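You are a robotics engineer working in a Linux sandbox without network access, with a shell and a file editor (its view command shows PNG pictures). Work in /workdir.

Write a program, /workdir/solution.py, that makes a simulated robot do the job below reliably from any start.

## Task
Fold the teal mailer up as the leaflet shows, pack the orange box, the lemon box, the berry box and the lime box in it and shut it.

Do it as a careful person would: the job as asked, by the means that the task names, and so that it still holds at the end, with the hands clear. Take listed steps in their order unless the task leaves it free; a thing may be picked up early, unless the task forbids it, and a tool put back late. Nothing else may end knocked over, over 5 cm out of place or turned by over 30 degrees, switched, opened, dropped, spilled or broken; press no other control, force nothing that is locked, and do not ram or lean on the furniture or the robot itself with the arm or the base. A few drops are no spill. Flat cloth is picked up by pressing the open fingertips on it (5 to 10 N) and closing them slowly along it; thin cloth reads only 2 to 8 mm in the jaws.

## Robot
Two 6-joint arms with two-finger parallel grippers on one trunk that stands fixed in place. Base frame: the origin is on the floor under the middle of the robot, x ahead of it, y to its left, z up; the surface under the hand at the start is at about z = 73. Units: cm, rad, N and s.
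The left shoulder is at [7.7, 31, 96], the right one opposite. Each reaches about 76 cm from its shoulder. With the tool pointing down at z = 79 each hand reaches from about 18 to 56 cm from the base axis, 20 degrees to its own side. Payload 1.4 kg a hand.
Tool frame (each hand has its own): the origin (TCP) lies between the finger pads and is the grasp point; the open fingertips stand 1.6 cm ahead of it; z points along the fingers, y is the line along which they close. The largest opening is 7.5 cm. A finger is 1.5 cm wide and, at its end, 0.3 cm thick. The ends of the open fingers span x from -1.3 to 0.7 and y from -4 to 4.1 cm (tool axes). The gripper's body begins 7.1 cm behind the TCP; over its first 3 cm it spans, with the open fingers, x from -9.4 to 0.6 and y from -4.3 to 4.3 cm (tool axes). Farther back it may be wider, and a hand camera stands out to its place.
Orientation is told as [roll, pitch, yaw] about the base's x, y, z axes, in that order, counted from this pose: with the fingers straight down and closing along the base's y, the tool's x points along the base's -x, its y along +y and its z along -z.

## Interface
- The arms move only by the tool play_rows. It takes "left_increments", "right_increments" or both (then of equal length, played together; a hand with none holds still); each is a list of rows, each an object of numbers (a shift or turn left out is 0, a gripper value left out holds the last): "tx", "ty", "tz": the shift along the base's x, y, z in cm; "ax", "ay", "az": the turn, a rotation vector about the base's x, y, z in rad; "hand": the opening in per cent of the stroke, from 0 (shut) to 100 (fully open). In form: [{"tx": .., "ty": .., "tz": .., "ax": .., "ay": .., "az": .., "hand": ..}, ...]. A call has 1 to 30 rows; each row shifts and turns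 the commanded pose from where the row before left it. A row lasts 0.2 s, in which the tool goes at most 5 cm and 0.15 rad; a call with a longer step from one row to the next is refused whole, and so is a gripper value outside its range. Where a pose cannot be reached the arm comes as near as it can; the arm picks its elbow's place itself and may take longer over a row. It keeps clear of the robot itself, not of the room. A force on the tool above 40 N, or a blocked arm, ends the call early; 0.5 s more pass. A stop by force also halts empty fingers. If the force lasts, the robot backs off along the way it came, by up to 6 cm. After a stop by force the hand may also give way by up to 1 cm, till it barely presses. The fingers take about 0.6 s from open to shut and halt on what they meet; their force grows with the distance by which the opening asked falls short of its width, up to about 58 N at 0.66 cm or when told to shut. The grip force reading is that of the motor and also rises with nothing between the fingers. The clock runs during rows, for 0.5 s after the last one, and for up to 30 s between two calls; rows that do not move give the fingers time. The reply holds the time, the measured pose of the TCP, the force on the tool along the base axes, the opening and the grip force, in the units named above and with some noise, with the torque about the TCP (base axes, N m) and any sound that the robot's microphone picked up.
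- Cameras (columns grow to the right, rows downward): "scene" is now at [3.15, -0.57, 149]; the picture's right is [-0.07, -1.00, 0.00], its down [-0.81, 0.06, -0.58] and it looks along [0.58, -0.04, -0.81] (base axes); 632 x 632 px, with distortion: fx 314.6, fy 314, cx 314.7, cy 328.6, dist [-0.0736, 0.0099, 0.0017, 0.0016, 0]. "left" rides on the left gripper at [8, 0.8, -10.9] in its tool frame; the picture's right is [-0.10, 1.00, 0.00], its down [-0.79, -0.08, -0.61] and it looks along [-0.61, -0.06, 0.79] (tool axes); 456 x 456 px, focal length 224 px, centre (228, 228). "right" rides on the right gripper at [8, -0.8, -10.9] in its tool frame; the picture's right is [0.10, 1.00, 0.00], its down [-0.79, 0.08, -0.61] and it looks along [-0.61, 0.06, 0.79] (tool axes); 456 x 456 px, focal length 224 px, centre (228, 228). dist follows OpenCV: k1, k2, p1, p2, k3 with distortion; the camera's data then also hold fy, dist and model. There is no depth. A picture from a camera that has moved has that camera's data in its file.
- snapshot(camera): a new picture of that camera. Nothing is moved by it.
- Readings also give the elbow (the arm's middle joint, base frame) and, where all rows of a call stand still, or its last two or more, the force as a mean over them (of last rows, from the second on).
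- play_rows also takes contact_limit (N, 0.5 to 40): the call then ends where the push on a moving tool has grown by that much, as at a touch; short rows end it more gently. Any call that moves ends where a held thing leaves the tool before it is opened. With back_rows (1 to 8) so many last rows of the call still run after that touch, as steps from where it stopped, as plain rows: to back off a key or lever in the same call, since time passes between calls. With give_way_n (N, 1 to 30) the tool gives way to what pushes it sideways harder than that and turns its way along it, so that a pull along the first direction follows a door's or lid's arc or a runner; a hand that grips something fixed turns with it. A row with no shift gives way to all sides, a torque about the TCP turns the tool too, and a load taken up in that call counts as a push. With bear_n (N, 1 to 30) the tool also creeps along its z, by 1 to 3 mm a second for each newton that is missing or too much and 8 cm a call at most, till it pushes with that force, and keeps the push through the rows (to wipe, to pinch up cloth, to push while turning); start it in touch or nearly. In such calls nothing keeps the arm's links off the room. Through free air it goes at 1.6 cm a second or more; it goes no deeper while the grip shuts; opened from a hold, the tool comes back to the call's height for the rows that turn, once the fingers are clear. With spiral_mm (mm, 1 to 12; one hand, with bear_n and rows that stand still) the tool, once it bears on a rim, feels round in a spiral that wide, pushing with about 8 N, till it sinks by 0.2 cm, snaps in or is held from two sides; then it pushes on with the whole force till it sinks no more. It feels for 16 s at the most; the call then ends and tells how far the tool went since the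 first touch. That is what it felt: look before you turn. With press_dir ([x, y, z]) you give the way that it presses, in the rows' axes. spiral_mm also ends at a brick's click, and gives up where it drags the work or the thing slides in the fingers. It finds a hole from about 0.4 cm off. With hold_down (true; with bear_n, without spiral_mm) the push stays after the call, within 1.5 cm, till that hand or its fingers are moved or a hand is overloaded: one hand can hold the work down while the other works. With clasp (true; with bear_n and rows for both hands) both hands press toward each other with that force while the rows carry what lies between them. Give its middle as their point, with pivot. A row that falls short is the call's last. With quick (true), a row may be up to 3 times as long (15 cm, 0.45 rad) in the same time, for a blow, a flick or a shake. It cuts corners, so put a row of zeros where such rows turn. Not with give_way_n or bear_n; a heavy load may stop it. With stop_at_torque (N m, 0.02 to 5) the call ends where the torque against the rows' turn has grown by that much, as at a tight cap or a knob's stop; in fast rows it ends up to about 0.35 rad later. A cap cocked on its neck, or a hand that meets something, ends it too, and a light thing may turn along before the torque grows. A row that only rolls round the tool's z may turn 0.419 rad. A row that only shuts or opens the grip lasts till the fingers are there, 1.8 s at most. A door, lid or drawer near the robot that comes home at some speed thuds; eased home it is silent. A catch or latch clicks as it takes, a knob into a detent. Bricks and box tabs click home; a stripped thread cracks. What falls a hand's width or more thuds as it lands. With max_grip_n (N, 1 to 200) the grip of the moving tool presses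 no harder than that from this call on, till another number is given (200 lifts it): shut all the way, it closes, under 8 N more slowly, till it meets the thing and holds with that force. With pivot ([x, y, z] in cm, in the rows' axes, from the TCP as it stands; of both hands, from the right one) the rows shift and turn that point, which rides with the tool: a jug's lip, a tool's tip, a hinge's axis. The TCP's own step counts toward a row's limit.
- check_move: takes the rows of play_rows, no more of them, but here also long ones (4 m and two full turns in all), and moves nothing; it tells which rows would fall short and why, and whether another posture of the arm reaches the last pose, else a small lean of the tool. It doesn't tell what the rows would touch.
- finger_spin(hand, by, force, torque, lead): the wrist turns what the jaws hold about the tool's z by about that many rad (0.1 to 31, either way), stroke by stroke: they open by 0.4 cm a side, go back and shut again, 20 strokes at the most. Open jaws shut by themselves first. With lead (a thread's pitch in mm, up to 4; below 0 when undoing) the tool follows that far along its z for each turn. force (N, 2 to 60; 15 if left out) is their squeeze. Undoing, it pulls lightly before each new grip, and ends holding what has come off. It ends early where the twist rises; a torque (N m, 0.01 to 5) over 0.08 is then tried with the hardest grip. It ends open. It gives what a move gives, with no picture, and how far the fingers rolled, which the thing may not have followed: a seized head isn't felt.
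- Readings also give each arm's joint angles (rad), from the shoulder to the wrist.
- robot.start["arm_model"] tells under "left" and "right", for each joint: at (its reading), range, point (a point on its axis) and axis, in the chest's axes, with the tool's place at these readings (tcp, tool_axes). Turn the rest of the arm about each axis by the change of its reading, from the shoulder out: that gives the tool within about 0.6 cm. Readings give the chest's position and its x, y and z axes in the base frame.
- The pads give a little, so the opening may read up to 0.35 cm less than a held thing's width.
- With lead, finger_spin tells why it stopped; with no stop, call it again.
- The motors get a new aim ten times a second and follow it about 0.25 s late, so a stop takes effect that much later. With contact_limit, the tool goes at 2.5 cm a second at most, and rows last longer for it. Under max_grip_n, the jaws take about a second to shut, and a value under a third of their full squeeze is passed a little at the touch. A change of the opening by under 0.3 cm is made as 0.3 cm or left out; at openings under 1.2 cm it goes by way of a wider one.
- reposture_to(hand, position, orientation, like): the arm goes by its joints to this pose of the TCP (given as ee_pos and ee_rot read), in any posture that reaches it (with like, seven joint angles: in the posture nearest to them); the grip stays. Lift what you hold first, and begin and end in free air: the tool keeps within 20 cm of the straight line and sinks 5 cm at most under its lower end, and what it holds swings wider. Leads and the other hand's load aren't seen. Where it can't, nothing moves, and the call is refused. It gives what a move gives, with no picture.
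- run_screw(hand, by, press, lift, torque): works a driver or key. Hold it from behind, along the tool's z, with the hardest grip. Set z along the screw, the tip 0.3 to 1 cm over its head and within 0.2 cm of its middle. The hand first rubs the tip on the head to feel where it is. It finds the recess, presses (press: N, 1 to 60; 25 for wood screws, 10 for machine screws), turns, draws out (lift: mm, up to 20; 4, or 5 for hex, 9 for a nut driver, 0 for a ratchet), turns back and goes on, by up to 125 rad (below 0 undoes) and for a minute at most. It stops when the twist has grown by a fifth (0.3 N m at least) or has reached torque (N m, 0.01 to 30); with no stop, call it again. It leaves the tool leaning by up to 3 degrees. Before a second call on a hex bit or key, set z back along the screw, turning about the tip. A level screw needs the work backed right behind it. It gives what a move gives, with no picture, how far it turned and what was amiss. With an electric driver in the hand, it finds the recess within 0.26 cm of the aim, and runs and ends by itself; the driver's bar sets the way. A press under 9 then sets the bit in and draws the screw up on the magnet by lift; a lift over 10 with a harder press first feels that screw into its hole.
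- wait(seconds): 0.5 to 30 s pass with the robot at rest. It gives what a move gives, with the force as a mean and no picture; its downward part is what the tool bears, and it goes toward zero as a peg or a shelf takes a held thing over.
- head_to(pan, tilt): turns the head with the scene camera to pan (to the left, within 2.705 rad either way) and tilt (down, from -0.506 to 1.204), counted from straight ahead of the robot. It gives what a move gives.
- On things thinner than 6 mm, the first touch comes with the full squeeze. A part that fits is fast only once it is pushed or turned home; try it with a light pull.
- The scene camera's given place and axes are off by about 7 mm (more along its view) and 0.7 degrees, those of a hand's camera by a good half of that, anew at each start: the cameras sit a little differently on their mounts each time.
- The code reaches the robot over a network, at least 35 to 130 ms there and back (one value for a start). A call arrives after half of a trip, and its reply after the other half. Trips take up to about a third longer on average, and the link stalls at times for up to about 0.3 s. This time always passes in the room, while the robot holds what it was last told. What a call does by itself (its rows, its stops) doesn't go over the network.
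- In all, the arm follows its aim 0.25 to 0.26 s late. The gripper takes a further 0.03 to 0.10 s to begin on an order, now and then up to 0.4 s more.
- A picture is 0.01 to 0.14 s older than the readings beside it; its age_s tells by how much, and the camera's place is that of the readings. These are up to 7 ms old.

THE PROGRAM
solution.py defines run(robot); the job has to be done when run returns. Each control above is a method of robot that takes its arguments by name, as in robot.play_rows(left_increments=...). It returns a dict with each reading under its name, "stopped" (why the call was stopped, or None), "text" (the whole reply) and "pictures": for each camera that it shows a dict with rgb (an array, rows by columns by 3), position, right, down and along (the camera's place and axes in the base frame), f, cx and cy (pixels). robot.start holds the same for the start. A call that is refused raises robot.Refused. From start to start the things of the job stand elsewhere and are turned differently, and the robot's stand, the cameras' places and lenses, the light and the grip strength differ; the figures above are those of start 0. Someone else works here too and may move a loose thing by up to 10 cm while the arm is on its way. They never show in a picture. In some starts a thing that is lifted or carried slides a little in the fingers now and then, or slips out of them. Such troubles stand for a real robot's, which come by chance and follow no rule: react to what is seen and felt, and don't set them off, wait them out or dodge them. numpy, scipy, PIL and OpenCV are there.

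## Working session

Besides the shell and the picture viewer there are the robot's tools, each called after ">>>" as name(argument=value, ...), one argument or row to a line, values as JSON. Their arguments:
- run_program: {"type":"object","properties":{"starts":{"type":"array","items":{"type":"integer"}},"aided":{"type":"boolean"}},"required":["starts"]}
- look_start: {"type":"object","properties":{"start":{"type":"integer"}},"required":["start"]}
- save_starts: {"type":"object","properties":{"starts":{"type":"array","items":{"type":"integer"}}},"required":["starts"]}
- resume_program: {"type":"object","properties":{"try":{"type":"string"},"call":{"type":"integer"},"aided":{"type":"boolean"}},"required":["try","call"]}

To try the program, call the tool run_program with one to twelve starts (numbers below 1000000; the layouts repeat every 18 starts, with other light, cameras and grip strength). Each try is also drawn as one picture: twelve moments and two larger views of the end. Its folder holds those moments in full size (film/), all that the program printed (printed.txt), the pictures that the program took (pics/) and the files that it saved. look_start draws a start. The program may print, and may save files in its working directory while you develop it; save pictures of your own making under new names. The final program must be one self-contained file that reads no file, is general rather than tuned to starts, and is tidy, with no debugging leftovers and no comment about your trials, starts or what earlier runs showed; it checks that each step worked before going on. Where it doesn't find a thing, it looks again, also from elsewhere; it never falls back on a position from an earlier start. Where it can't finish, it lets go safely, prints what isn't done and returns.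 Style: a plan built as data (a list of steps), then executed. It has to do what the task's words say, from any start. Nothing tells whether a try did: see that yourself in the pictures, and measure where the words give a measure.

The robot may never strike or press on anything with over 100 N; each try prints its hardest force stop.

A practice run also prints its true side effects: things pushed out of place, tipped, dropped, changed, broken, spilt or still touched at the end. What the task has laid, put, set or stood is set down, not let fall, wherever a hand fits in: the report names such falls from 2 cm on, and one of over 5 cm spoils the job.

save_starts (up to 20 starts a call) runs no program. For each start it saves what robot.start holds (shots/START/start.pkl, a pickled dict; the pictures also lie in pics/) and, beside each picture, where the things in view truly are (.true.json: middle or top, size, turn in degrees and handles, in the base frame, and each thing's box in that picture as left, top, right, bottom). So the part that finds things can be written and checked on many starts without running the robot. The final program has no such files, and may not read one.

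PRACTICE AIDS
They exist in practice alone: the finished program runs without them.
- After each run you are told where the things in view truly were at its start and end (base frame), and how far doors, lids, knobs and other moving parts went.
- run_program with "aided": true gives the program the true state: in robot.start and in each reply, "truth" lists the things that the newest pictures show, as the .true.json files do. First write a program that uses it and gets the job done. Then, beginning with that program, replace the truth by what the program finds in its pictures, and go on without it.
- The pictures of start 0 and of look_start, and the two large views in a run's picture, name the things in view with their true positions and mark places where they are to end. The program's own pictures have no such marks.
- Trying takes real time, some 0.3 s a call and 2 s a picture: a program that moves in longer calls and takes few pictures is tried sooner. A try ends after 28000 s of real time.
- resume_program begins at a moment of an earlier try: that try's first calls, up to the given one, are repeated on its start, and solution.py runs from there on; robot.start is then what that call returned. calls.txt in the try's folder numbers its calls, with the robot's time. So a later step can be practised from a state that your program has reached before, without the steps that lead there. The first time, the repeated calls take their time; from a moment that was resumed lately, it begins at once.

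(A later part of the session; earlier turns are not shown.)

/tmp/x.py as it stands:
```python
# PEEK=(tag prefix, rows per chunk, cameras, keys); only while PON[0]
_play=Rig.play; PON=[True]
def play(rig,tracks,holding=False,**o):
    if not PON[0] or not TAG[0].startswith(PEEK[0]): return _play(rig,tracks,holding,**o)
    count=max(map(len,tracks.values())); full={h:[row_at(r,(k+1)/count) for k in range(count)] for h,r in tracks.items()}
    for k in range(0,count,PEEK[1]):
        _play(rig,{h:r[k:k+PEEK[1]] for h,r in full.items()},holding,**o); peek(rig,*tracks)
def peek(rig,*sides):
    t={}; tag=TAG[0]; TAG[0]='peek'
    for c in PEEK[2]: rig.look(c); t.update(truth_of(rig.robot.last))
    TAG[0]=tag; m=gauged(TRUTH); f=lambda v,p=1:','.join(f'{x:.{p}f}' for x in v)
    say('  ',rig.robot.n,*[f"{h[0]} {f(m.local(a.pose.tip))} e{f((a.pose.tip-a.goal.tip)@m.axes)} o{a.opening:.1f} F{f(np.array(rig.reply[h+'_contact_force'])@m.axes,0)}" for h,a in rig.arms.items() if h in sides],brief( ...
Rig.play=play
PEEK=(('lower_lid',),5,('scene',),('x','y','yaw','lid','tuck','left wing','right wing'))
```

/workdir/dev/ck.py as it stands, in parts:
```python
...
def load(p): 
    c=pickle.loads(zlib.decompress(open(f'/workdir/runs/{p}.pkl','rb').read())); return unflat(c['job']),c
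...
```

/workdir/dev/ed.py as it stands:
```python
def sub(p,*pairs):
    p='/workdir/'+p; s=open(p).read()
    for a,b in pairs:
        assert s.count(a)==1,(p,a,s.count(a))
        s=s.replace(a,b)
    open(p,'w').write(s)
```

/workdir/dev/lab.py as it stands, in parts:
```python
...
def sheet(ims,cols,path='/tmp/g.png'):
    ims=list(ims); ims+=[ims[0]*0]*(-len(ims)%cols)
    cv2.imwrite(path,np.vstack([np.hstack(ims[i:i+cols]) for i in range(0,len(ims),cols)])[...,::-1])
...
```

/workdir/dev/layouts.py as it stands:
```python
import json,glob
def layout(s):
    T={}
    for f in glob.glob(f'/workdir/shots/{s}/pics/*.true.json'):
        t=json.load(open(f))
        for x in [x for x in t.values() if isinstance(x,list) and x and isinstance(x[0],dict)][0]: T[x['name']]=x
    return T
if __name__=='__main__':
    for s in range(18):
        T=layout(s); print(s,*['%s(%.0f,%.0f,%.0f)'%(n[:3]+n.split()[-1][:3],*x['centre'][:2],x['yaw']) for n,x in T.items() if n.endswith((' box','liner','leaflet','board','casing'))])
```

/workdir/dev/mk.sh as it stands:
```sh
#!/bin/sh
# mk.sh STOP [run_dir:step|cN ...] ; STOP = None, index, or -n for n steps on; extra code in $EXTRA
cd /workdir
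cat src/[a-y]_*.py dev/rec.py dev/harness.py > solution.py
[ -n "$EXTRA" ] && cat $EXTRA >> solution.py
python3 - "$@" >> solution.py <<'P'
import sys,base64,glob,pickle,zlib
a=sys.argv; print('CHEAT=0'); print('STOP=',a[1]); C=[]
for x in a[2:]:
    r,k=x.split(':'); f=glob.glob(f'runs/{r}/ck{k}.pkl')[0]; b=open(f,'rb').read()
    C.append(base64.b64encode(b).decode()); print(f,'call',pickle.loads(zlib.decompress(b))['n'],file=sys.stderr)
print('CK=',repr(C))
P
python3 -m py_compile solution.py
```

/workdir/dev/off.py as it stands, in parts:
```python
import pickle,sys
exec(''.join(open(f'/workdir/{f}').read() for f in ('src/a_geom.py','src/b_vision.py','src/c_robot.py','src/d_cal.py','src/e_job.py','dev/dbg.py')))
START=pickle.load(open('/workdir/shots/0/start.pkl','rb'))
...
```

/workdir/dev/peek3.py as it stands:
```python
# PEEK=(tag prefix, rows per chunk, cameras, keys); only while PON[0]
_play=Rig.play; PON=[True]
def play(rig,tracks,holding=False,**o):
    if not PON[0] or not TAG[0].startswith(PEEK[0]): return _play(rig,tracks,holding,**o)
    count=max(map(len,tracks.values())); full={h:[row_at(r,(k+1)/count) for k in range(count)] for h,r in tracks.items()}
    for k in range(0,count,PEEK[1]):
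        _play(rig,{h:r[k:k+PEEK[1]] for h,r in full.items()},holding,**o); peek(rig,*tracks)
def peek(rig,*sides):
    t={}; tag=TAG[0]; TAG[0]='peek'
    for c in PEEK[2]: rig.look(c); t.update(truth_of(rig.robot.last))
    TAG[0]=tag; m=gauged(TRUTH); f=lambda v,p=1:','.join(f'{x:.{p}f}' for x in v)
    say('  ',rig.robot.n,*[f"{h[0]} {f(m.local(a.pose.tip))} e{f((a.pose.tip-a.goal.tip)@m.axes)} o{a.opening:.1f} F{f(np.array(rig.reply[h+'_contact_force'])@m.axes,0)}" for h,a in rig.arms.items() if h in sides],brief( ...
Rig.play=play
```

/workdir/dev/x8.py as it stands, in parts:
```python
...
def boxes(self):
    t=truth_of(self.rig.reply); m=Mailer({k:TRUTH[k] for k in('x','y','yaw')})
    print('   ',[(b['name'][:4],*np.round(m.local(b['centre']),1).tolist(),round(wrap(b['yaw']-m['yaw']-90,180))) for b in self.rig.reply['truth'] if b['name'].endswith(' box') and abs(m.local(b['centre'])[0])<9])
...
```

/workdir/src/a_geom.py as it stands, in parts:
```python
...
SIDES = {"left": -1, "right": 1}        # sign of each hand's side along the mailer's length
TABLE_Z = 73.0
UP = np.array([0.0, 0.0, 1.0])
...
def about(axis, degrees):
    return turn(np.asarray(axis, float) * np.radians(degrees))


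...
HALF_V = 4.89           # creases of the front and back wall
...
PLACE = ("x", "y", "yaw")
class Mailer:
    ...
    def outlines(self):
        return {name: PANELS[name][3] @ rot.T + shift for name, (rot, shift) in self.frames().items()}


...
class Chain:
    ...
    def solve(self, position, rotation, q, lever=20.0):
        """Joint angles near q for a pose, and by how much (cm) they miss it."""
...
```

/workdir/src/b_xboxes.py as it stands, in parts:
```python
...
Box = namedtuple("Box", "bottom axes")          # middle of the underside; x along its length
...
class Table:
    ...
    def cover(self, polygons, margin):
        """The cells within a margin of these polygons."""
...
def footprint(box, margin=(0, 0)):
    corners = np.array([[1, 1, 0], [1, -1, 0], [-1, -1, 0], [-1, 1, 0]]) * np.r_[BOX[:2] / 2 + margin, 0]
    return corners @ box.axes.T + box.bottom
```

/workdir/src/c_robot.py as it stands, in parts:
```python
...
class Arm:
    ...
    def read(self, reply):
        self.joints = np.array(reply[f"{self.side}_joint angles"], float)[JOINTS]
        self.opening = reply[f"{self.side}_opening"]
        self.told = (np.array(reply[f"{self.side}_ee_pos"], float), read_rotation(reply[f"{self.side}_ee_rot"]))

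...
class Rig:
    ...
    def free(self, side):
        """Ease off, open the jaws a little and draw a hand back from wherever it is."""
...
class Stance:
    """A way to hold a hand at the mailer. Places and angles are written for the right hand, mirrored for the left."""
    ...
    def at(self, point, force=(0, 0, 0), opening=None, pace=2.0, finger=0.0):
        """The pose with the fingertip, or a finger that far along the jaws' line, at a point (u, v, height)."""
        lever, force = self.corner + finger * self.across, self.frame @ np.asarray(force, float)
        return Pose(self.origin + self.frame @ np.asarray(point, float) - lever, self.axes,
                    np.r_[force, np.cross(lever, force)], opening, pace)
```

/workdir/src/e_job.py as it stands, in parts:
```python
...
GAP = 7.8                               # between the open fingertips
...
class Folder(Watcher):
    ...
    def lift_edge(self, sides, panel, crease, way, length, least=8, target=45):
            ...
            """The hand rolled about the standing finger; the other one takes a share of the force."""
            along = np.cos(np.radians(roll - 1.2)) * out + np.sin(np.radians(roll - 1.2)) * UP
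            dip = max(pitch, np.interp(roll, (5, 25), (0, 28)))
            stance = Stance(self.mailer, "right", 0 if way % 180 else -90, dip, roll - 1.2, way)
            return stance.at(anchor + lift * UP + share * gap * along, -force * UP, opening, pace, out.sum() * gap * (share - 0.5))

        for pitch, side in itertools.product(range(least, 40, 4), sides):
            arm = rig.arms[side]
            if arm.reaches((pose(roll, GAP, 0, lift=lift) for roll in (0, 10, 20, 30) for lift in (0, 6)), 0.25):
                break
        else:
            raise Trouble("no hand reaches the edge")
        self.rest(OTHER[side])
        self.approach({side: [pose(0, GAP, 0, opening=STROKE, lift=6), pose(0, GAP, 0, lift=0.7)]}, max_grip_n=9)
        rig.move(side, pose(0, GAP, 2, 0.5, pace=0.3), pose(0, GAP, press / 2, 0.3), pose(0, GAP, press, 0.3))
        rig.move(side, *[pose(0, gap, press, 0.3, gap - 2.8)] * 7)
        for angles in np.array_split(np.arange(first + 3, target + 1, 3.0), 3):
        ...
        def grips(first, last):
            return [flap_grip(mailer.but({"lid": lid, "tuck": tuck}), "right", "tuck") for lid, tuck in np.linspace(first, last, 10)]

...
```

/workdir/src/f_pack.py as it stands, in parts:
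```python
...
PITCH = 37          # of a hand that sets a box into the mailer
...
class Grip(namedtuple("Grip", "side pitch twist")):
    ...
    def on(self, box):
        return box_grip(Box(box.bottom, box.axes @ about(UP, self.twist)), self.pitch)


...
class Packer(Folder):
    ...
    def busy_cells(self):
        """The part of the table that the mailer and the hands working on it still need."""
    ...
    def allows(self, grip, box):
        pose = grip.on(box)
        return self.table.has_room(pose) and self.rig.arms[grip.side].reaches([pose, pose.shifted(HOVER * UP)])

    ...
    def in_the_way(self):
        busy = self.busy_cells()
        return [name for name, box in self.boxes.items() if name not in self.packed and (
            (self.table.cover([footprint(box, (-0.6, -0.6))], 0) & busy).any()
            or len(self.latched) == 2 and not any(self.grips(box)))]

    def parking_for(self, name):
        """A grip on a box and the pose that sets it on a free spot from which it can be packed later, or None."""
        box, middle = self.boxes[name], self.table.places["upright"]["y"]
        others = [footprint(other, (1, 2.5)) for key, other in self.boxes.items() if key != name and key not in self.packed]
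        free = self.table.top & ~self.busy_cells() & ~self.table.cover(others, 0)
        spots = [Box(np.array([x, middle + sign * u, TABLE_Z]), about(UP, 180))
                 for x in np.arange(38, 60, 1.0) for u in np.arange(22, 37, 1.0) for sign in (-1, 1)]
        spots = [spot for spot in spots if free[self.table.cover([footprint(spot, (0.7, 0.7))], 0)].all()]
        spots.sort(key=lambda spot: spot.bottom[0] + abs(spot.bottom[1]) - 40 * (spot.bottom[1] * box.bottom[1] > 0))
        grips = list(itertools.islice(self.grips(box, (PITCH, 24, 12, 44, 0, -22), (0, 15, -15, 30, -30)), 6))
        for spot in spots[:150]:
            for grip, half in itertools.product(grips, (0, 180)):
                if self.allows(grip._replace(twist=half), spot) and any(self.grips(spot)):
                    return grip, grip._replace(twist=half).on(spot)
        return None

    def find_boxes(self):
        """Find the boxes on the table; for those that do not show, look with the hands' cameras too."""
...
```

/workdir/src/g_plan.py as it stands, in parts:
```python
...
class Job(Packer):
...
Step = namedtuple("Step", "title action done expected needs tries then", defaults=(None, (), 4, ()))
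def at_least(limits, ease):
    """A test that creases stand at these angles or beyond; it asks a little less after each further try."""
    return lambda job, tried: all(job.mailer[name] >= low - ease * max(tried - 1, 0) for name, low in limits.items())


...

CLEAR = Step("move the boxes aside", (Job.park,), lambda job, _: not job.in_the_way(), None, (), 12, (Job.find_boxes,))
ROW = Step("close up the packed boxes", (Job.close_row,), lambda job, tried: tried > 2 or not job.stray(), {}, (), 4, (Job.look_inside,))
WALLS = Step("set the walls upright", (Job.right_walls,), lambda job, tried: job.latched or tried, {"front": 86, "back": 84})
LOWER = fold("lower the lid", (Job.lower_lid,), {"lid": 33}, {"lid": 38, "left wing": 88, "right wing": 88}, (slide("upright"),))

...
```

```bash
cd /workdir; cat dev/ck.py; cat runs/152_start29/log.txt | cut -c1-200 | head -20; grep -v "!!" runs/152_start31/log.txt | cut -c1-200 | head -24; awk '/^== 13/{n=1} n' runs/152_start38/log.txt | cut -c1-260 | head -40
```

```text
exec(open('/workdir/dev/lab.py').read())
import zlib,base64
src=open('/workdir/dev/harness.py').read(); exec(src[src.index('def unflat'):src.index('ROBOT=[')])
def load(p): 
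    c=pickle.loads(zlib.decompress(open(f'/workdir/runs/{p}.pkl','rb').read())); return unflat(c['job']),c
def yaw_of(b): return np.degrees(np.arctan2(b.axes[1,0],b.axes[0,0]))
== 0 c0
[c0 t0] survey
cal [(213, 0.1), (202, 0.12), (187, 0.2), (187, 0.17), (218, 0.18), (174, 0.24)] 0.2 [ 0.2 -0.1  0. ]
== 1 c16
[c16 t31] park
[c36 t73] park
[c49 t94] park
     !! c56 the mailer has moved 
[c61 t112] park
     !! c69 the mailer has moved 
[c74 t131] park
     !! c82 the mailer has moved 
[c87 t151] park
     !! c95 the mailer has moved 
[c100 t172] park
     !! c107 the mailer has moved 
[c112 t190] park
     !! c120 the mailer has moved 
[c125 t210] park
     !! c133 the mailer has moved 
== 0 c0
[c0 t0] survey
cal [(197, 0.09), (180, 0.12), (213, 0.18), (145, 0.19), (216, 0.15), (164, 0.16)] -0.3 [ 1.1 -0.5  0. ]
== 1 c16
[c16 t32] park
[c34 t71] park
[c52 t104] slide first
     -> x=30.6 y=4.3 yaw=-85 ERR 
[c65 t120] slide first
     -> front=-1 rfe=-1 x=32.5 y=2.2 yaw=-57 ERR 
== 2 c78
[c78 t140] survey
cal [(196, 0.08), (180, 0.2), (216, 0.23), (144, 0.17), (215, 0.25), (162, 0.13), (228, 0.08), (210, 0.23), (194, 0.3), (201, 0.23), (264, 0.11), (212, 0.23), (189, 0.31), (171, 0.2), (264, 0.21)] -0.
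== 3 c100
== 4 c100
[c100 t186] lift_edge front
     -> front=0 tuck=0 ERR 
[c106 t203] lift_edge front
     -> front=0 lbe=1 ERR 
[c111 t209] lift_edge front
     -> front=0 lfe=-1 lbe=-1 ERR 
[c116 t216] lift_edge front
     -> front=0 ERR 
[c121 t222] lift_edge front
== 13 c347
[c347 t698] lift_edge right inner
  o7.46 z-0.26 a0  o6.82 z-0.28 a-0  o6.77 z-0.45 a6  o6.48 z-0.37 a14  o6.12 z-0.36 a23  o7.49 z0.35 a10     -> lfe=88 rr=6 ri=6 ERR rbe+5 rr+5 ri-4
[c364 t730] right_walls
     -> front=70 back=86 rbe=89 rw=-0 x=41.6 y=0.3 yaw=-89 ERR rr+6
[c394 t782] latch_side right
     STOP 430 stopped in row 3 (right hand): the force on the tool passed  ([39.09, -8.48, 74.51], [-0.3, 0.4, -0.1], 0.0)
     STOP 439 stopped in row 3 (right hand): the force on the tool passed  ([39.74, -8.38, 74.51], [0.2, -0.2, -0.6], 0.0)
     -> front=54 back=52 lid=6 tuck=-20 lfe=85 lbe=84 lw=-19 ro=92 rr=14 ri=14 rw=-18 x=42.8 y=2.2 ERR rfe-11 rbe-12 rw-19 x+0.8 yaw+3.5
[c458 t888] right_walls
     -> front=57 back=68 lid=1 tuck=-28 lfe=87 lbe=86 lw=-12 rfe=86 rbe=86 rr=85 ri=85 rw=-10 x=42.1 yaw=-92 ERR lw-12 rr+73 ri+74 rw-10
[c487 t941] latch_side right
     STOP 530 stopped in row 3 (right hand): the force on the tool passed  ([40.55, -6.01, 74.54], [0.4, -0.3, 0.2], 0.0)
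     -> front=54 back=58 lid=-5 lbe=88 rbe=83 ro=89 rr=58 ri=58 x=44.0 y=3.1 ERR rfe-16 ro-6 rr+46 ri+48 rw-10 x+0.7 yaw+3.0
[c541 t1025] slide upright
     -> front=56 lid=-7 tuck=-16 lfe=86 lbe=86 lw=-9 rfe=85 ro=93 rr=78 ri=78 rw=-6 x=41.6 y=2.0 yaw=-91 ERR rfe-17 rbe-17 rr+67 ri+68 rw-6 x+0.3
[c554 t1044] right_walls
     -> front=60 back=69 tuck=-7 lfe=89 lbe=84 lw=-5 rfe=89 rr=84 ri=84 rw=-7 ERR lw-5 rfe-7 rr+73 ri+74 rw-7
[c583 t1096] latch_side right
     -> front=50 back=62 lid=-17 tuck=-5 lfe=87 lr=2 lw=-8 rfe=82 rbe=87 ro=93 rr=56 ri=57 rw=-6 x=43.2 yaw=-86 ERR lw-9 rfe-21 rr+45 ri+47 x+0.7 yaw+1.6
== 14 c634
[c634 t1178] slide upright
     -> front=55 tuck=0 lfe=89 lw=-7 rfe=90 rbe=90 ro=90 rr=90 ri=90 rw=-8 x=42.5 y=2.2 yaw=-87 ERR lw-7
[c647 t1196] lift_edge left inner
  o7.49 z-0.36 a0  o6.60 z-0.34 a0  o6.55 z-0.51 a9  o6.22 z-0.43 a15  o5.52 z-0.48 a26  o7.46 z-0.01 a12     -> front=58 back=59 lid=-13 lbe=86 lr=8 li=8 rw=-10 y=1.8 ERR lr+8 lw-7 y+0.3
[c663 t1226] latch_side left
     !! c669 the mailer has moved 
     -> front=62 lid=-11 tuck=-3 lfe=86 lbe=89 lo=-1 lr=9 li=9 lw=-3 x=47.1 y=-2.3 yaw=-70 ERR lbe+5 lr+8
[c676 t1246] slide upright
     -> front=64 lid=-8 tuck=4 lfe=90 lr=7 li=7 lw=1 x=45.7 y=2.7 yaw=-76 ERR lbe+5 lr+8 x-0.4
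[c689 t1266] slide upright
     -> lid=-6 x=46.0 y=2.5 yaw=-75 ERR lbe+6 lr+8
[c702 t1285] slide upright
     -> lfe=91 rw=-7 x=46.0 y=2.5 yaw=-74 ERR lfe+4 lbe+8 lr+8
[c715 t1302] slide upright
     -> lfe=94 rw=-5 x=46.3 y=2.5 yaw=-74 ERR lfe+7 lbe+6 lr+8 y+0.3
[c728 t1322] slide upright
     -> rw=-3 x=46.1 y=2.5 yaw=-74 ERR lfe+7 lbe+5 lr+8
[c741 t1341] slide upright
     -> lfe=88 lbe=86 rw=-7 x=46.0 y=2.7 yaw=-74 ERR lr+8 y+0.3
```

```bash
cd /workdir; awk '/^== 9/{n=1} /^== 13/{n=0} n' runs/152_start38/log.txt | cut -c1-260; for s in 30 36 37 39 40 41 43 44; do grep -A3 "right_walls" runs/152_start$s/log.txt | grep -- "->" | head -1| cut -c1-150; done; cat dev/show.py; python3 dev/show.py 152_start38 364 394 458
```

```text
== 9 c244
[c244 t454] crease_front
     -> front=85 rfe=4 rr=-0 ri=-0 x=42.1 yaw=-87 ERR rfe+6
== 10 c266
[c266 t499] crease_ears right
     -> front=80 back=76 lbe=2 lw=0 rfe=90 rbe=86 ERR 
== 11 c296
[c296 t580] crease_ears left
     -> front=80 back=76 lfe=91 lbe=87 ERR 
== 12 c326
[c326 t662] flatten_wing
     -> back=85 tuck=2 lfe=93 lbe=92 rbe=90 rw=-1 ERR lfe+6
     -> front=93 back=89 lfe=85 lbe=82 rw=0 ERR rr+7 ri-5
     -> front=93 back=86 lfe=85 rfe=92 ERR lfe-6 rr+5 ri-5
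     -> front=88 back=85 tuck=-4 lfe=91 lw=-2 ERR lfe+4 rr+6 ri-6
     -> front=84 back=87 lbe=83 lw=-0 ERR rr+5 ri-5
     -> front=87 back=86 tuck=3 rbe=86 rw=-1 ERR rr+8 ri-8
     -> front=93 back=86 rfe=84 ERR lfe+5 rfe-4 rr+6
     -> front=88 back=86 lfe=94 lw=-2 ERR lfe+6 rr+7 ri-9
     -> front=87 back=87 ERR rr+6 ri-4
exec(open('/workdir/dev/lab.py').read())
# show.py run n... : refit and overlay
ims=[]; N=list(map(int,sys.argv[2:]))
for s in sees(sys.argv[1]):
    if any(abs(s['n']-n)<=1 for n in N):
        V=[view_of(r) for r in s['recs']]; m=fit_mailer(V,Mailer(s['before']),s['expected'],s.get('fixed',{})); ims+=crops(V,m)
        print(s['n'],s['tag'],state(m),'ERR',errs(m,s),'| fresh',*[f"{ab(k)}={s['truth'][k]:.0f}" for k in s['fresh'] if k in('front','back','lid','tuck')])
sheet([(255*(i/255)**.75).astype(np.uint8) for i in ims],3)
364 lift_edge right inner front=79 back=85 lfe=88 lbe=91 rfe=91 rbe=91 rr=6 ri=6 ERR rbe+5 rr+5 ri-4 | fresh
394 right_walls front=70 back=86 lfe=89 lbe=91 rfe=92 rbe=89 rr=6 ri=6 ERR rfe+4 rbe+3 rr+6 ri-4 yaw+0.7 | fresh tuck=0
458 latch_side right front=54 back=52 lid=6 tuck=-20 lfe=85 lbe=84 lw=-19 rfe=91 rbe=89 ro=92 rr=14 ri=14 rw=-18 ERR rfe-11 rbe-12 rw-19 x+0.83 yaw+3.5 | fresh
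```

View /tmp/g.png

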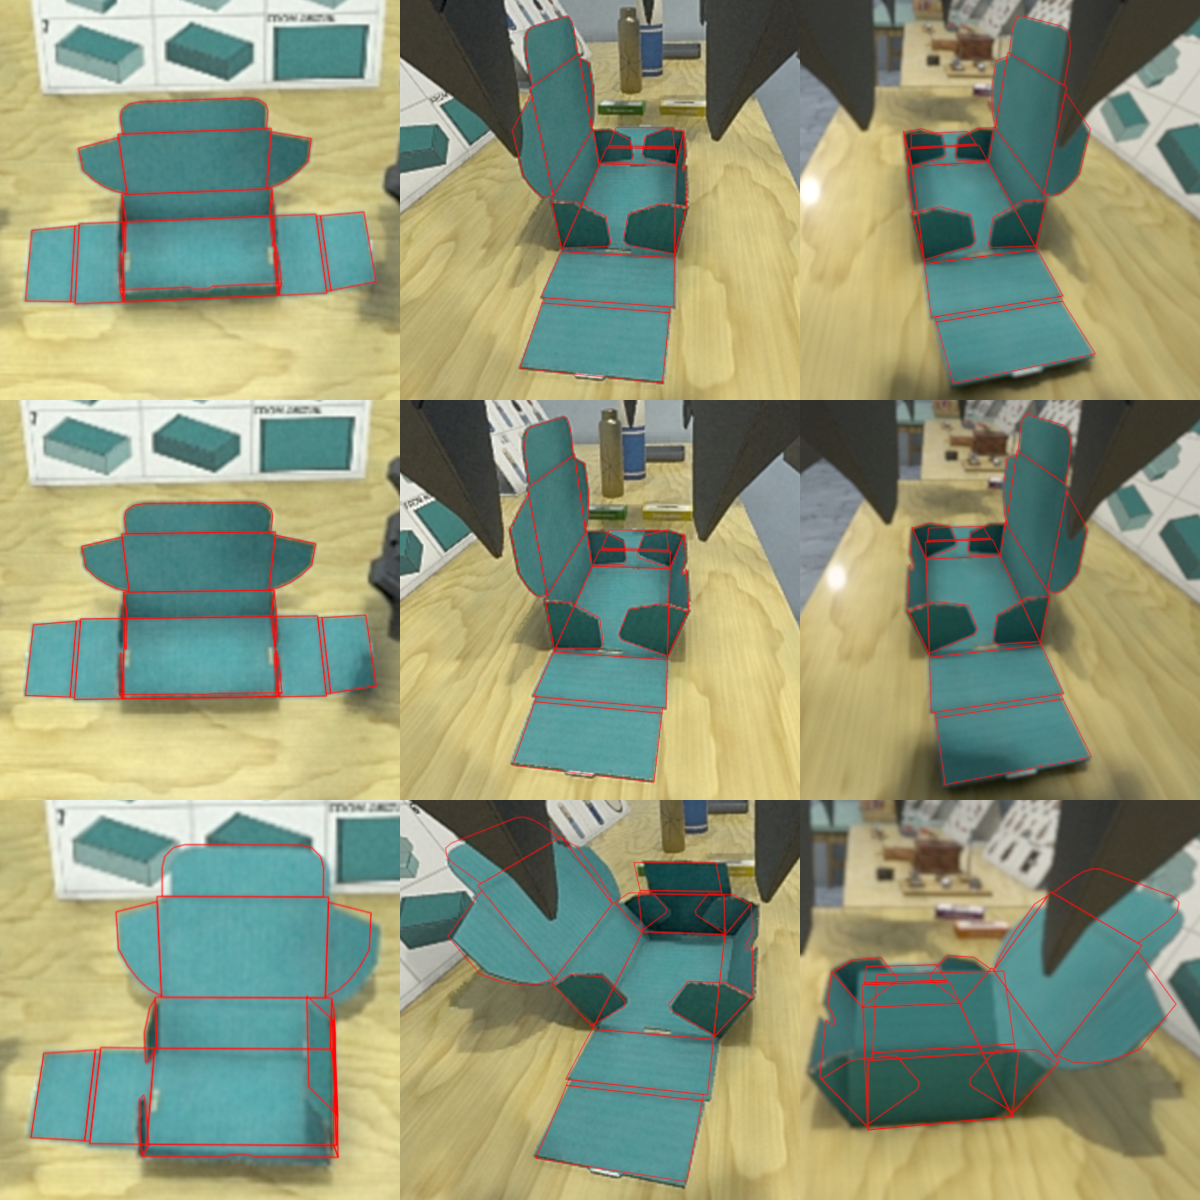

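```bash
cd /workdir; cat dev/park.py | head -30; cat > /tmp/t.py <<'E'
exec(open('/workdir/dev/ck.py').read())
def show(p):
    job,c=load(p); job.failed=Counter(); T=job.table
    busy=job.busy_cells(); im=np.zeros(T.top.shape+(3,),np.uint8); im[T.top]=(200,180,120); im[busy&T.top]=(150,130,90); im[T.cover(job.mailer.outlines().values(),0)]=(0,140,140)
    for n,b in job.boxes.items(): im[T.cover([footprint(b)],0)]={'orange':(255,128,0),'lemon':(255,255,0),'berry':(200,0,100),'lime':(0,200,0)}[n]
    print(p,T.edges,{k:(round(m['x'],1),round(m['y'],1),m['yaw']) for k,m in T.places.items()},job.in_the_way())
    for n in job.in_the_way():
        f=job.parking_for(n); print(n,f and (f[0],f[1].tip.round(1)),len(list(job.grips(job.boxes[n],(PITCH, 24, 12, 44, 0, -22), (0, 15, -15, 30, -30)))))
    return cv2.resize(im[::-1,::-1][30:],None,fx=2.5,fy=2.5,interpolation=cv2.INTER_NEAREST)
sheet([show(p) for p in sys.argv[1:]],2)
E
python3 /tmp/t.py 152_start29/ckc16 152_start29/ckc36 152_start31/ckc16 152_start42/ckc16
```

```text
exec(open('/workdir/dev/dry.py').read().split("if __name__")[0])
exec(open('/workdir/dev/layouts.py').read().split("if __name__")[0])
EDG={0:(20,64,36),1:(30,74,38),2:(26,65,47),3:(28,72,40),4:(30,80,43),5:(24,69,39),6:(20,58,37),7:(20,61,30),8:(19,60,42),9:(22,62,37),10:(24,69,32),11:(20,56,26),12:(19,60,36),13:(18,56,42),14:(18,60,41),15:(24,68,40),16:(19,63,30),17:(20,65,32)}
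def setup(s):
    job=JOB[0]=Job(FakeRobot()); job.table=T=object.__new__(Table); front,back,left=T.edges=EDG[s]; L=layout(s)
    T.top=(T.XS[:,None]>=front)&(T.YS<=left)&~((T.XS[:,None]>back)&(np.abs(T.YS-(left-38))<21))&~((np.hypot(T.XS[:,None]-front-24,T.YS-left+85)<3))&(T.XS[:,None]<back+12)
    y=np.clip(left-37,-5,2); first=np.clip(min(back-25.5,max(35.5,front+12.5)),31,43)
    T.places={n:Mailer(dict(x=x,y=y,yaw=-90.)) for n,x in (('first',first),('flat',min(first,35.5)),('upright',41.5))}
    m=L['teal mailer']; job.mailer=Mailer(dict(x=m['centre'][0],y=m['centre'][1],yaw=m['yaw']))
    job.boxes={n:Box(np.array([*L[n+' box']['centre'][:2],73.]),about(UP,L[n+' box']['yaw'])) if n+' box' in L else Box(np.array([52,-28,73.]),about(UP,70)) for n in BOXES}
    job.states=[]; job.mode=''
    return job
def clear(job):
    for k in range(8):
        w=job.in_the_way()
        if not w: return
        try: name,g,put=job.parking(); side,pitch=g.side,f'{g.pitch}/{g.twist}'; spot=Box(np.r_[put.tip[:2],73],about(UP,180)); job.rig.arms[side].wanted=job.rig.arms[side].reach(g.on(job.boxes[name]).shifted(CARRY*UP)); job.rig.arms[side].track(level_way(job.rig.arms[side],put.shifted(CARRY*UP)))
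        except Trouble as e: print(' !!',e,end=''); return
        print(f' {name[:2]}:{side[0]}{pitch}({spot.bottom[0]:.0f},{spot.bottom[1]:.0f})',end=''); job.boxes[name]=spot
if __name__=='__main__':
  for s in map(int,sys.argv[1:] or range(18)):
    job=setup(s); t0=time.time(); print(s,end=':'); clear(job); print(' |',end='')
    job.mailer=job.table.places['first']; clear(job); print(' |',end='')
    job.mailer=job.table.places['upright'].but({'back':90,'front':90,'right outer':90,'left outer':90}); job.latched=set(SIDES)
    for n in BOXES: clear(job); job.packed[n]=0
    print('  t%.0f'%(time.time()-t0))
152_start29/ckc16 (np.float64(19.5), np.float64(56.5), np.float64(26.0)) {'first': (np.float64(31.0), np.float64(-5.0), -60.0), 'flat': (np.float64(31.0), np.float64(-5.0), -90.0), 'upright': (41.5, np.float64(-5.0), -90.0)} ['orange', 'berry']
orange (Grip(side='left', pitch=0, twist=-30), array([52.6, 19. , 73.8])) 16
berry (Grip(side='left', pitch=37, twist=0), array([53. , 19. , 74.1])) 41
152_start29/ckc36 (np.float64(19.5), np.float64(56.5), np.float64(26.0)) {'first': (np.float64(31.0), np.float64(-5.0), -60.0), 'flat': (np.float64(31.0), np.float64(-5.0), -90.0), 'upright': (41.5, np.float64(-5.0), -90.0)} ['berry']
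berry None 41
152_start31/ckc16 (np.float64(20.5), np.float64(57.5), np.float64(40.5)) {'first': (np.float64(32.0), np.float64(2.0), -60.0), 'flat': (np.float64(32.0), np.float64(2.0), -90.0), 'upright': (41.5, np.float64(2.0), -90.0)} ['orange', 'lime']
orange (Grip(side='left', pitch=37, twist=180), array([48. , 31. , 74.1])) 34
lime (Grip(side='right', pitch=37, twist=0), array([ 47. , -27. ,  74.1])) 38
152_start42/ckc16 (np.float64(18.5), np.float64(58.5), np.float64(36.0)) {'first': (np.float64(33.0), np.float64(-1.0), -60.0), 'flat': (np.float64(33.0), np.float64(-1.0), -90.0), 'upright': (41.5, np.float64(-1.0), -90.0)} ['orange', 'berry', 'lime']
orange (Grip(side='left', pitch=37, twist=180), array([38. , 28. , 74.1])) 36
berry (Grip(side='left', pitch=37, twist=0), array([38. , 31. , 74.1])) 15
lime (Grip(side='right', pitch=37, twist=180), array([ 46. , -37. ,  74.1])) 25
```

View /tmp/g.png

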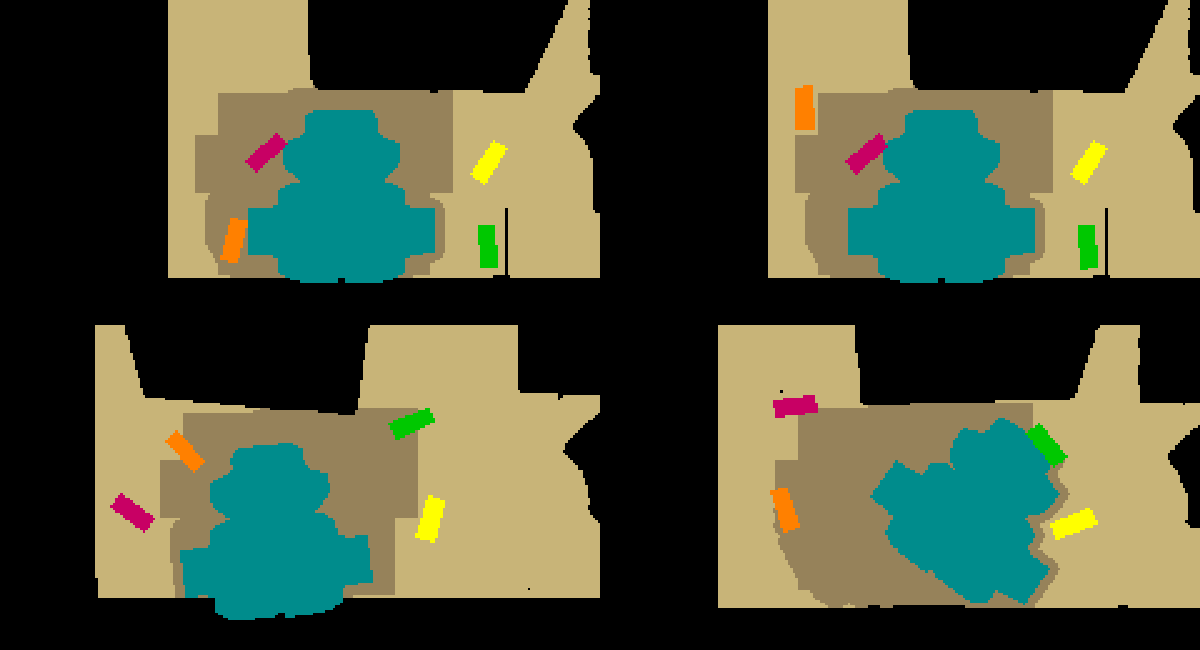

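```bash
cd /workdir; cat > /tmp/e.py <<'E'
exec(open('/workdir/dev/ed.py').read())
sub('src/f_pack.py',
('''        spots = [Box(np.array([x, middle + sign * u, TABLE_Z]), about(UP, 180))
                 for x in np.arange(38, 60, 1.0) for u in np.arange(22, 37, 1.0) for sign in (-1, 1)]
        spots = [spot for spot in spots if free[self.table.cover([footprint(spot, (0.7, 0.7))], 0)].all()]
        spots.sort(key=lambda spot: spot.bottom[0] + abs(spot.bottom[1]) - 40 * (spot.bottom[1] * box.bottom[1] > 0))
        grips = list(itertools.islice(self.grips(box, (PITCH, 24, 12, 44, 0, -22), (0, 15, -15, 30, -30)), 6))
        for spot in spots[:150]:
            for grip, half in itertools.product(grips, (0, 180)):
                if self.allows(grip._replace(twist=half), spot) and any(self.grips(spot)):
                    return grip, grip._replace(twist=half).on(spot)
        return None
''','''        spots = [Box(np.array([x, middle + sign * u, TABLE_Z]), about(UP, 180))
                 for x in np.arange(34, 60, 2.0) for u in np.arange(22, 40, 1.0) for sign in (-1, 1)]
        spots = [spot for spot in spots if free[self.table.cover([footprint(spot, (0.7, 0.7))], 0)].all() and any(self.grips(spot))]
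        spots.sort(key=lambda spot: abs(spot.bottom[0] - 38) + abs(spot.bottom[1]))
        grips = {}
        for grip in self.grips(box, (PITCH, 24, 12, 44, 0, -22), (0, 15, -15, 30, -30)):
            grips.setdefault((grip.side, grip.pitch), grip)
        for grip, spot, half in itertools.product(grips.values(), spots, (0, 180)):
            if SIDES[grip.side] * (spot.bottom[1] - middle) < 0 and self.allows(grip._replace(twist=half), spot):
                return grip, grip._replace(twist=half).on(spot)
        return None
'''))
sub('src/g_plan.py',("not job.in_the_way(), None, (), 12","not job.in_the_way(), {}, (), 12"),
('''WALLS = Step("set the walls upright", (Job.right_walls,), lambda job, tried: job.latched or tried, {"front": 86, "back": 84})''',
'''WALLS = Step("set the walls upright", (Job.right_walls,),
             lambda job, tried: job.latched or tried and at_least({"front": 80, "back": 79}, 2)(job, tried), {"front": 86, "back": 84})'''))
E
python3 /tmp/e.py; time python3 /tmp/t.py 152_start29/ckc16 152_start29/ckc36 152_start31/ckc16 152_start42/ckc16
cat > /tmp/t2.py <<'E'
exec(open('/workdir/dev/ck.py').read())
for p in ('152_start31/ck4','152_start42/ck4','152_start30/ck4','152_start36/ck4'):
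    job,c=load(p); m=job.mailer; print(p,[round(m[k],1) for k in PLACE])
    way=-90; out=about(UP,way)[:,0]; behind=7-5; anchor=np.r_[3,-HALF_V,.1]-behind*out; arm=job.rig.arms['right']
    for pitch in (8,20,32):
        o=[]
        for roll in (0,10,20,30):
            dip=max(pitch,np.interp(roll,(5,25),(0,28))); st=Stance(m,'right',0,dip,roll-1.2,way); r=[]
            for lift in (0,6):
                P=st.at(anchor+lift*UP,finger=out.sum()*GAP*-.5); q=arm.solve(P,margin=-1)
                mg=np.minimum(q-arm.limits[:,0],arm.limits[:,1]-q); r.append(f'{P.room:.1f}/j{mg.argmin()}:{mg.min():.2f}')
            o.append(' '.join(r))
        print(pitch,' | '.join(o))
E
python3 /tmp/t2.py
```

```text
152_start29/ckc16 (np.float64(19.5), np.float64(56.5), np.float64(26.0)) {'first': (np.float64(31.0), np.float64(-5.0), -60.0), 'flat': (np.float64(31.0), np.float64(-5.0), -90.0), 'upright': (41.5, np.float64(-5.0), -90.0)} ['orange', 'berry']
orange (Grip(side='left', pitch=0, twist=-30), array([53.6, 19. , 73.8])) 16
berry (Grip(side='left', pitch=37, twist=0), array([54. , 19. , 74.1])) 41
152_start29/ckc36 (np.float64(19.5), np.float64(56.5), np.float64(26.0)) {'first': (np.float64(31.0), np.float64(-5.0), -60.0), 'flat': (np.float64(31.0), np.float64(-5.0), -90.0), 'upright': (41.5, np.float64(-5.0), -90.0)} ['berry']
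berry None 41
152_start31/ckc16 (np.float64(20.5), np.float64(57.5), np.float64(40.5)) {'first': (np.float64(32.0), np.float64(2.0), -60.0), 'flat': (np.float64(32.0), np.float64(2.0), -90.0), 'upright': (41.5, np.float64(2.0), -90.0)} ['orange', 'lime']
orange (Grip(side='left', pitch=37, twist=180), array([48. , 31. , 74.1])) 34
lime (Grip(side='right', pitch=37, twist=0), array([ 38. , -35. ,  74.1])) 38
152_start42/ckc16 (np.float64(18.5), np.float64(58.5), np.float64(36.0)) {'first': (np.float64(33.0), np.float64(-1.0), -60.0), 'flat': (np.float64(33.0), np.float64(-1.0), -90.0), 'upright': (41.5, np.float64(-1.0), -90.0)} ['orange', 'berry', 'lime']
orange (Grip(side='left', pitch=37, twist=180), array([38. , 28. , 74.1])) 36
berry (Grip(side='left', pitch=37, twist=0), array([38. , 31. , 74.1])) 15
lime (Grip(side='right', pitch=37, twist=180), array([ 46. , -37. ,  74.1])) 25
152_start31/ck4 [np.float64(32.4), np.float64(2.4), np.float64(-57.2)]
8 -0.1/j5:0.84 0.6/j5:0.84 | 1.3/j5:0.80 2.5/j3:0.63 | 4.4/j3:0.60 6.1/j3:0.42 | 7.4/j3:0.33 7.8/j3:0.16
20 0.9/j5:0.75 2.2/j5:0.74 | 2.5/j5:0.72 4.3/j3:0.69 | 4.4/j3:0.60 6.1/j3:0.42 | 7.4/j3:0.33 7.8/j3:0.16
32 2.1/j5:0.64 3.8/j5:0.64 | 3.9/j5:0.62 5.5/j5:0.62 | 5.9/j5:0.60 6.7/j3:0.45 | 7.7/j3:0.34 8.0/j3:0.17
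152_start42/ck4 [np.float64(32.1), np.float64(-1.2), np.float64(-60.5)]
8 -0.4/j5:0.86 0.3/j5:0.86 | 1.0/j5:0.82 2.2/j3:0.69 | 4.0/j3:0.67 5.5/j3:0.48 | 6.9/j3:0.41 7.2/j3:0.24
20 0.4/j5:0.76 1.8/j5:0.75 | 2.1/j5:0.73 4.0/j5:0.72 | 4.0/j3:0.67 5.5/j3:0.48 | 6.9/j3:0.41 7.2/j3:0.24
32 1.5/j5:0.64 3.3/j5:0.63 | 3.3/j5:0.62 4.7/j5:0.62 | 5.4/j5:0.60 6.0/j3:0.50 | 7.1/j3:0.41 7.4/j3:0.24
152_start30/ck4 [np.float64(35.3), np.float64(-0.2), np.float64(-93.3)]
8 3.4/j3:1.04 3.4/j3:0.84 | 4.5/j3:0.84 4.6/j3:0.65 | 5.8/j3:0.89 6.0/j3:0.70 | 7.2/j3:0.79 7.5/j3:0.60
20 3.3/j2:0.91 3.3/j2:0.97 | 4.5/j2:1.07 4.6/j3:0.89 | 5.8/j3:0.89 6.0/j3:0.70 | 7.2/j3:0.79 7.5/j3:0.60
32 3.2/j2:0.72 3.2/j2:0.77 | 4.4/j2:0.87 4.5/j2:0.93 | 5.7/j4:0.91 5.9/j4:0.91 | 7.2/j4:0.80 7.4/j3:0.69
152_start36/ck4 [np.float64(35.4), np.float64(-1.1), np.float64(-92.4)]
8 3.5/j2:1.05 3.5/j3:0.95 | 4.7/j3:0.96 4.7/j3:0.77 | 6.0/j3:1.00 6.2/j3:0.80 | 7.4/j4:0.89 7.7/j3:0.71
20 3.4/j2:0.85 3.5/j2:0.91 | 4.6/j2:1.00 4.7/j3:0.99 | 6.0/j3:1.00 6.2/j3:0.80 | 7.4/j4:0.89 7.7/j3:0.71
32 3.4/j2:0.66 3.4/j2:0.72 | 4.6/j2:0.81 4.6/j2:0.87 | 5.9/j4:0.95 6.1/j4:0.95 | 7.4/j4:0.84 7.6/j3:0.78
real	0m35.026s
user	0m34.509s
sys	0m0.112s
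```

```bash
cd /workdir; cat > /tmp/e.py <<'E'
exec(open('/workdir/dev/ed.py').read())
sub('src/f_pack.py',("np.arange(22, 40, 1.0)","np.arange(22, 46, 1.0)"))
sub('src/e_job.py',("for roll in (0, 10, 20, 30) for lift in (0, 6)), 0.25)","for roll, lift in ((0, 6), (0, 0), (15, 4), (30, 0))), 0.2)"))
E
python3 /tmp/e.py; time python3 /tmp/t.py 152_start29/ckc36;  cp dev/peek3.py /tmp/x.py; echo "PEEK=(('right_walls',),4,('scene','left'),('x','y','yaw','front','back'))" >> /tmp/x.py; echo "PLAN[13]=WALLS" >> /tmp/x.py; EXTRA=/tmp/x.py sh dev/mk.sh -1 152_start38:c364 152_start38:c394
```

```text
152_start29/ckc36 (np.float64(19.5), np.float64(56.5), np.float64(26.0)) {'first': (np.float64(31.0), np.float64(-5.0), -60.0), 'flat': (np.float64(31.0), np.float64(-5.0), -90.0), 'upright': (41.5, np.float64(-5.0), -90.0)} ['berry']
berry (Grip(side='right', pitch=37, twist=15), array([ 38. , -47. ,  74.1])) 41
real	0m5.772s
user	0m5.770s
sys	0m0.111s
runs/152_start38/ckc364.pkl call 364
runs/152_start38/ckc394.pkl call 394
```

>>> resume_program(
  try="152_start38",
  call=364,
  aided=true,
)

```text
start 38: the program ran to its end; ended at 810 s after 139 calls; force stops 0; side effects: none; picture: runs/153_start38/film.png
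truly, at the start (base frame, cm): teal mailer middle [41.1, 15.0, 73.1], turned -100.0 degrees; orange box middle [40.6, 33.1, 74.1], turned -78.0 degrees; teal mailer inside top [41.5, 14.9, 73.2], turned -100.0 degrees; lemon box middle [56.2, -17.9, 73.9], turned -141.0 degrees; berry box middle [54.0, 40.4, 73.9], turned -19.0 degrees; lime box middle [45.2, -16.0, 73.9], turned -7.0 degrees; teal mailer left front ear middle [35.7, 26.2, 73.1], turned to -0.0 degrees (shut 90.0, open 0.0); teal mailer left wall top middle [43.4, 28.3, 73.1], turned to -0.0 degrees (shut 90.0, open 0.0); teal mailer left outer wall middle [42.9, 25.6, 73.1], turned to -0.0 degrees (shut 90.0, open 0.0); teal mailer left inner wall middle [43.8, 30.9, 73.1], turned to 0.0 degrees (shut 90.0, open 0.0); teal mailer right front ear middle [32.3, 6.2, 73.1], turned to 0.0 degrees (shut 90.0, open 0.0); teal mailer right inner wall middle [38.4, -1.0, 73.1], turned to -0.0 degrees (shut 90.0, open 0.0); teal mailer right wall top middle [38.8, 1.6, 73.1], turned to -0.0 degrees (shut 90.0, open 0.0); teal mailer right outer wall middle [39.3, 4.3, 73.1], turned to 0.0 degrees (shut 90.0, open 0.0); teal mailer front wall middle [33.8, 16.2, 73.1], turned to 0.0 degrees (shut 90.0, open 0.0); teal mailer left back ear middle [49.9, 23.8, 73.1], turned to 0.0 degrees (shut 90.0, open 0.0)
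truly, at the end (base frame, cm): teal mailer middle [42.4, 2.0, 73.1], turned -87.0 degrees; orange box middle [55.5, 31.4, 73.9], turned -1.0 degrees; teal mailer inside top [42.8, 2.1, 73.2], turned -87.0 degrees; lemon box middle [37.9, -26.5, 73.9], turned 180.0 degrees; berry box middle [54.0, 40.4, 73.9], turned -19.0 degrees; lime box middle [48.9, -26.1, 73.9], turned 0.0 degrees; flask cup middle [47.5, -55.0, 89.6], turned -90.0 degrees; cracked liner middle [49.5, -39.0, 81.7], turned 90.0 degrees; flask casing middle [47.5, -55.0, 80.5], turned -90.0 degrees; teal mailer left inner wall middle [41.5, 18.2, 73.1], turned to 0.3 degrees (shut 90.0, open 0.0); mill crank middle [49.0, 60.3, 76.1], turned -90.0 degrees; teal mailer left lid wing middle [47.3, 11.6, 83.0], turned to 0.2 degrees (shut 90.0, open 0.0); teal mailer left wall top middle [41.7, 15.5, 73.1], turned to -0.3 degrees (shut 90.0, open 0.0); teal mailer right inner wall middle [43.2, -14.1, 73.6], turned to 10.3 degrees (shut 90.0, open 0.0); domed thumb nut middle [55.0, 57.0, 75.0], turned 90.0 degrees; teal mailer left front ear middle [39.0, 10.0, 75.6], turned to 87.0 degrees (shut 90.0, open 0.0)
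truly, parts that move: teal mailer left front ear turns from 90 (shut) to 0 (open) degrees: -0 at the start, -11.5 to 147.6 on the way, 87 at the end; teal mailer left wall top turns from 90 (shut) to 0 (open) degrees: -0 at the start, -0.4 to 0.4 on the way, -0.3 at the end; teal mailer left outer wall turns from 90 (shut) to 0 (open) degrees: -0 at the start, -1.9 to 0.4 on the way, 0 at the end; teal mailer left inner wall turns from 90 (shut) to 0 (open) degrees: 0 at the start, 0 to 0.9 on the way, 0.3 at the end; teal mailer right front ear turns from 90 (shut) to 0 (open) degrees: 0 at the start, -11.5 to 150.6 on the way, 89 at the end; teal mailer right inner wall turns from 90 (shut) to 0 (open) degrees: -0 at the start, -0.1 to 26.1 on the way, 10.3 at the end; teal mailer right wall top turns from 90 (shut) to 0 (open) degrees: -0 at the start, -0.1 to 12.2 on the way, 1.2 at the end; teal mailer right outer wall turns from 90 (shut) to 0 (open) degrees: 0 at the start, -0.2 to 0.5 on the way, -0 at the end
DONE 14
c 503 cpu 9 {}
```

>>> resume_program(
  try="152_start38",
  call=394,
  aided=true,
)

```text
start 38: the program ran to its end; ended at 995 s after 357 calls; force stops 1, the hardest at 40 N; side effects: none; picture: runs/154_start38/film.png
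truly, at the start (base frame, cm): teal mailer middle [41.1, 15.0, 73.1], turned -100.0 degrees; orange box middle [40.6, 33.1, 74.1], turned -78.0 degrees; teal mailer inside top [41.5, 14.9, 73.2], turned -100.0 degrees; lemon box middle [56.2, -17.9, 73.9], turned -141.0 degrees; berry box middle [54.0, 40.4, 73.9], turned -19.0 degrees; lime box middle [45.2, -16.0, 73.9], turned -7.0 degrees; teal mailer left front ear middle [35.7, 26.2, 73.1], turned to -0.0 degrees (shut 90.0, open 0.0); teal mailer left wall top middle [43.4, 28.3, 73.1], turned to -0.0 degrees (shut 90.0, open 0.0); teal mailer left outer wall middle [42.9, 25.6, 73.1], turned to -0.0 degrees (shut 90.0, open 0.0); teal mailer left inner wall middle [43.8, 30.9, 73.1], turned to 0.0 degrees (shut 90.0, open 0.0); teal mailer right front ear middle [32.3, 6.2, 73.1], turned to 0.0 degrees (shut 90.0, open 0.0); teal mailer right inner wall middle [38.4, -1.0, 73.1], turned to -0.0 degrees (shut 90.0, open 0.0); teal mailer right wall top middle [38.8, 1.6, 73.1], turned to -0.0 degrees (shut 90.0, open 0.0); teal mailer right outer wall middle [39.3, 4.3, 73.1], turned to 0.0 degrees (shut 90.0, open 0.0); teal mailer front wall middle [33.8, 16.2, 73.1], turned to 0.0 degrees (shut 90.0, open 0.0); teal mailer left back ear middle [49.9, 23.8, 73.1], turned to 0.0 degrees (shut 90.0, open 0.0)
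truly, at the end (base frame, cm): teal mailer middle [40.4, -0.9, 73.1], turned -90.0 degrees; orange box middle [55.5, 31.4, 73.9], turned -1.0 degrees; teal mailer inside top [40.8, -0.9, 73.2], turned -90.0 degrees; lemon box middle [37.9, -26.5, 73.9], turned 180.0 degrees; berry box middle [54.0, 40.4, 73.9], turned -19.0 degrees; lime box middle [48.9, -26.1, 73.9], turned 0.0 degrees; flask cup middle [47.5, -55.0, 89.6], turned -90.0 degrees; cracked liner middle [49.5, -39.0, 81.7], turned 90.0 degrees; flask casing middle [47.5, -55.0, 80.5], turned -90.0 degrees; teal mailer right inner wall middle [40.3, -17.0, 73.5], turned to 9.5 degrees (shut 90.0, open 0.0); mill crank middle [49.0, 60.3, 76.1], turned -90.0 degrees; teal mailer right lid wing middle [45.8, -10.2, 83.0], turned to 0.1 degrees (shut 90.0, open 0.0); teal mailer right wall top middle [40.3, -14.4, 73.1], turned to -0.1 degrees (shut 90.0, open 0.0); teal mailer left inner wall middle [40.5, 15.3, 73.1], turned to 0.4 degrees (shut 90.0, open 0.0); domed thumb nut middle [55.0, 57.0, 75.0], turned 90.0 degrees; teal mailer right front ear middle [37.0, -9.0, 75.8], turned to 88.5 degrees (shut 90.0, open 0.0)
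truly, parts that move: teal mailer left front ear turns from 90 (shut) to 0 (open) degrees: -0 at the start, -0 to 87 on the way, 86.5 at the end; teal mailer left wall top turns from 90 (shut) to 0 (open) degrees: -0 at the start, -0.5 to 7.3 on the way, -0.4 at the end; teal mailer left outer wall turns from 90 (shut) to 0 (open) degrees: -0 at the start, -14.5 to -0 on the way, -0.1 at the end; teal mailer left inner wall turns from 90 (shut) to 0 (open) degrees: 0 at the start, 0 to 11.7 on the way, 0.4 at the end; teal mailer right front ear turns from 90 (shut) to 0 (open) degrees: 0 at the start, 0 to 89 on the way, 88.5 at the end; teal mailer right inner wall turns from 90 (shut) to 0 (open) degrees: -0 at the start, -0 to 10.4 on the way, 9.5 at the end; teal mailer right wall top turns from 90 (shut) to 0 (open) degrees: -0 at the start, -0.1 to 1.3 on the way, -0.1 at the end; teal mailer right outer wall turns from 90 (shut) to 0 (open) degrees: 0 at the start, 0 to 0.7 on the way, 0.2 at the end
set the walls upright: a move was cut short: stopped in row 3 (right hand): the force on the tool passed its limit at 40 N (the readings are from after the stop); the commanded pose is now the measured one
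DONE 14
c 751 cpu 24 {'right_walls': 3}
```

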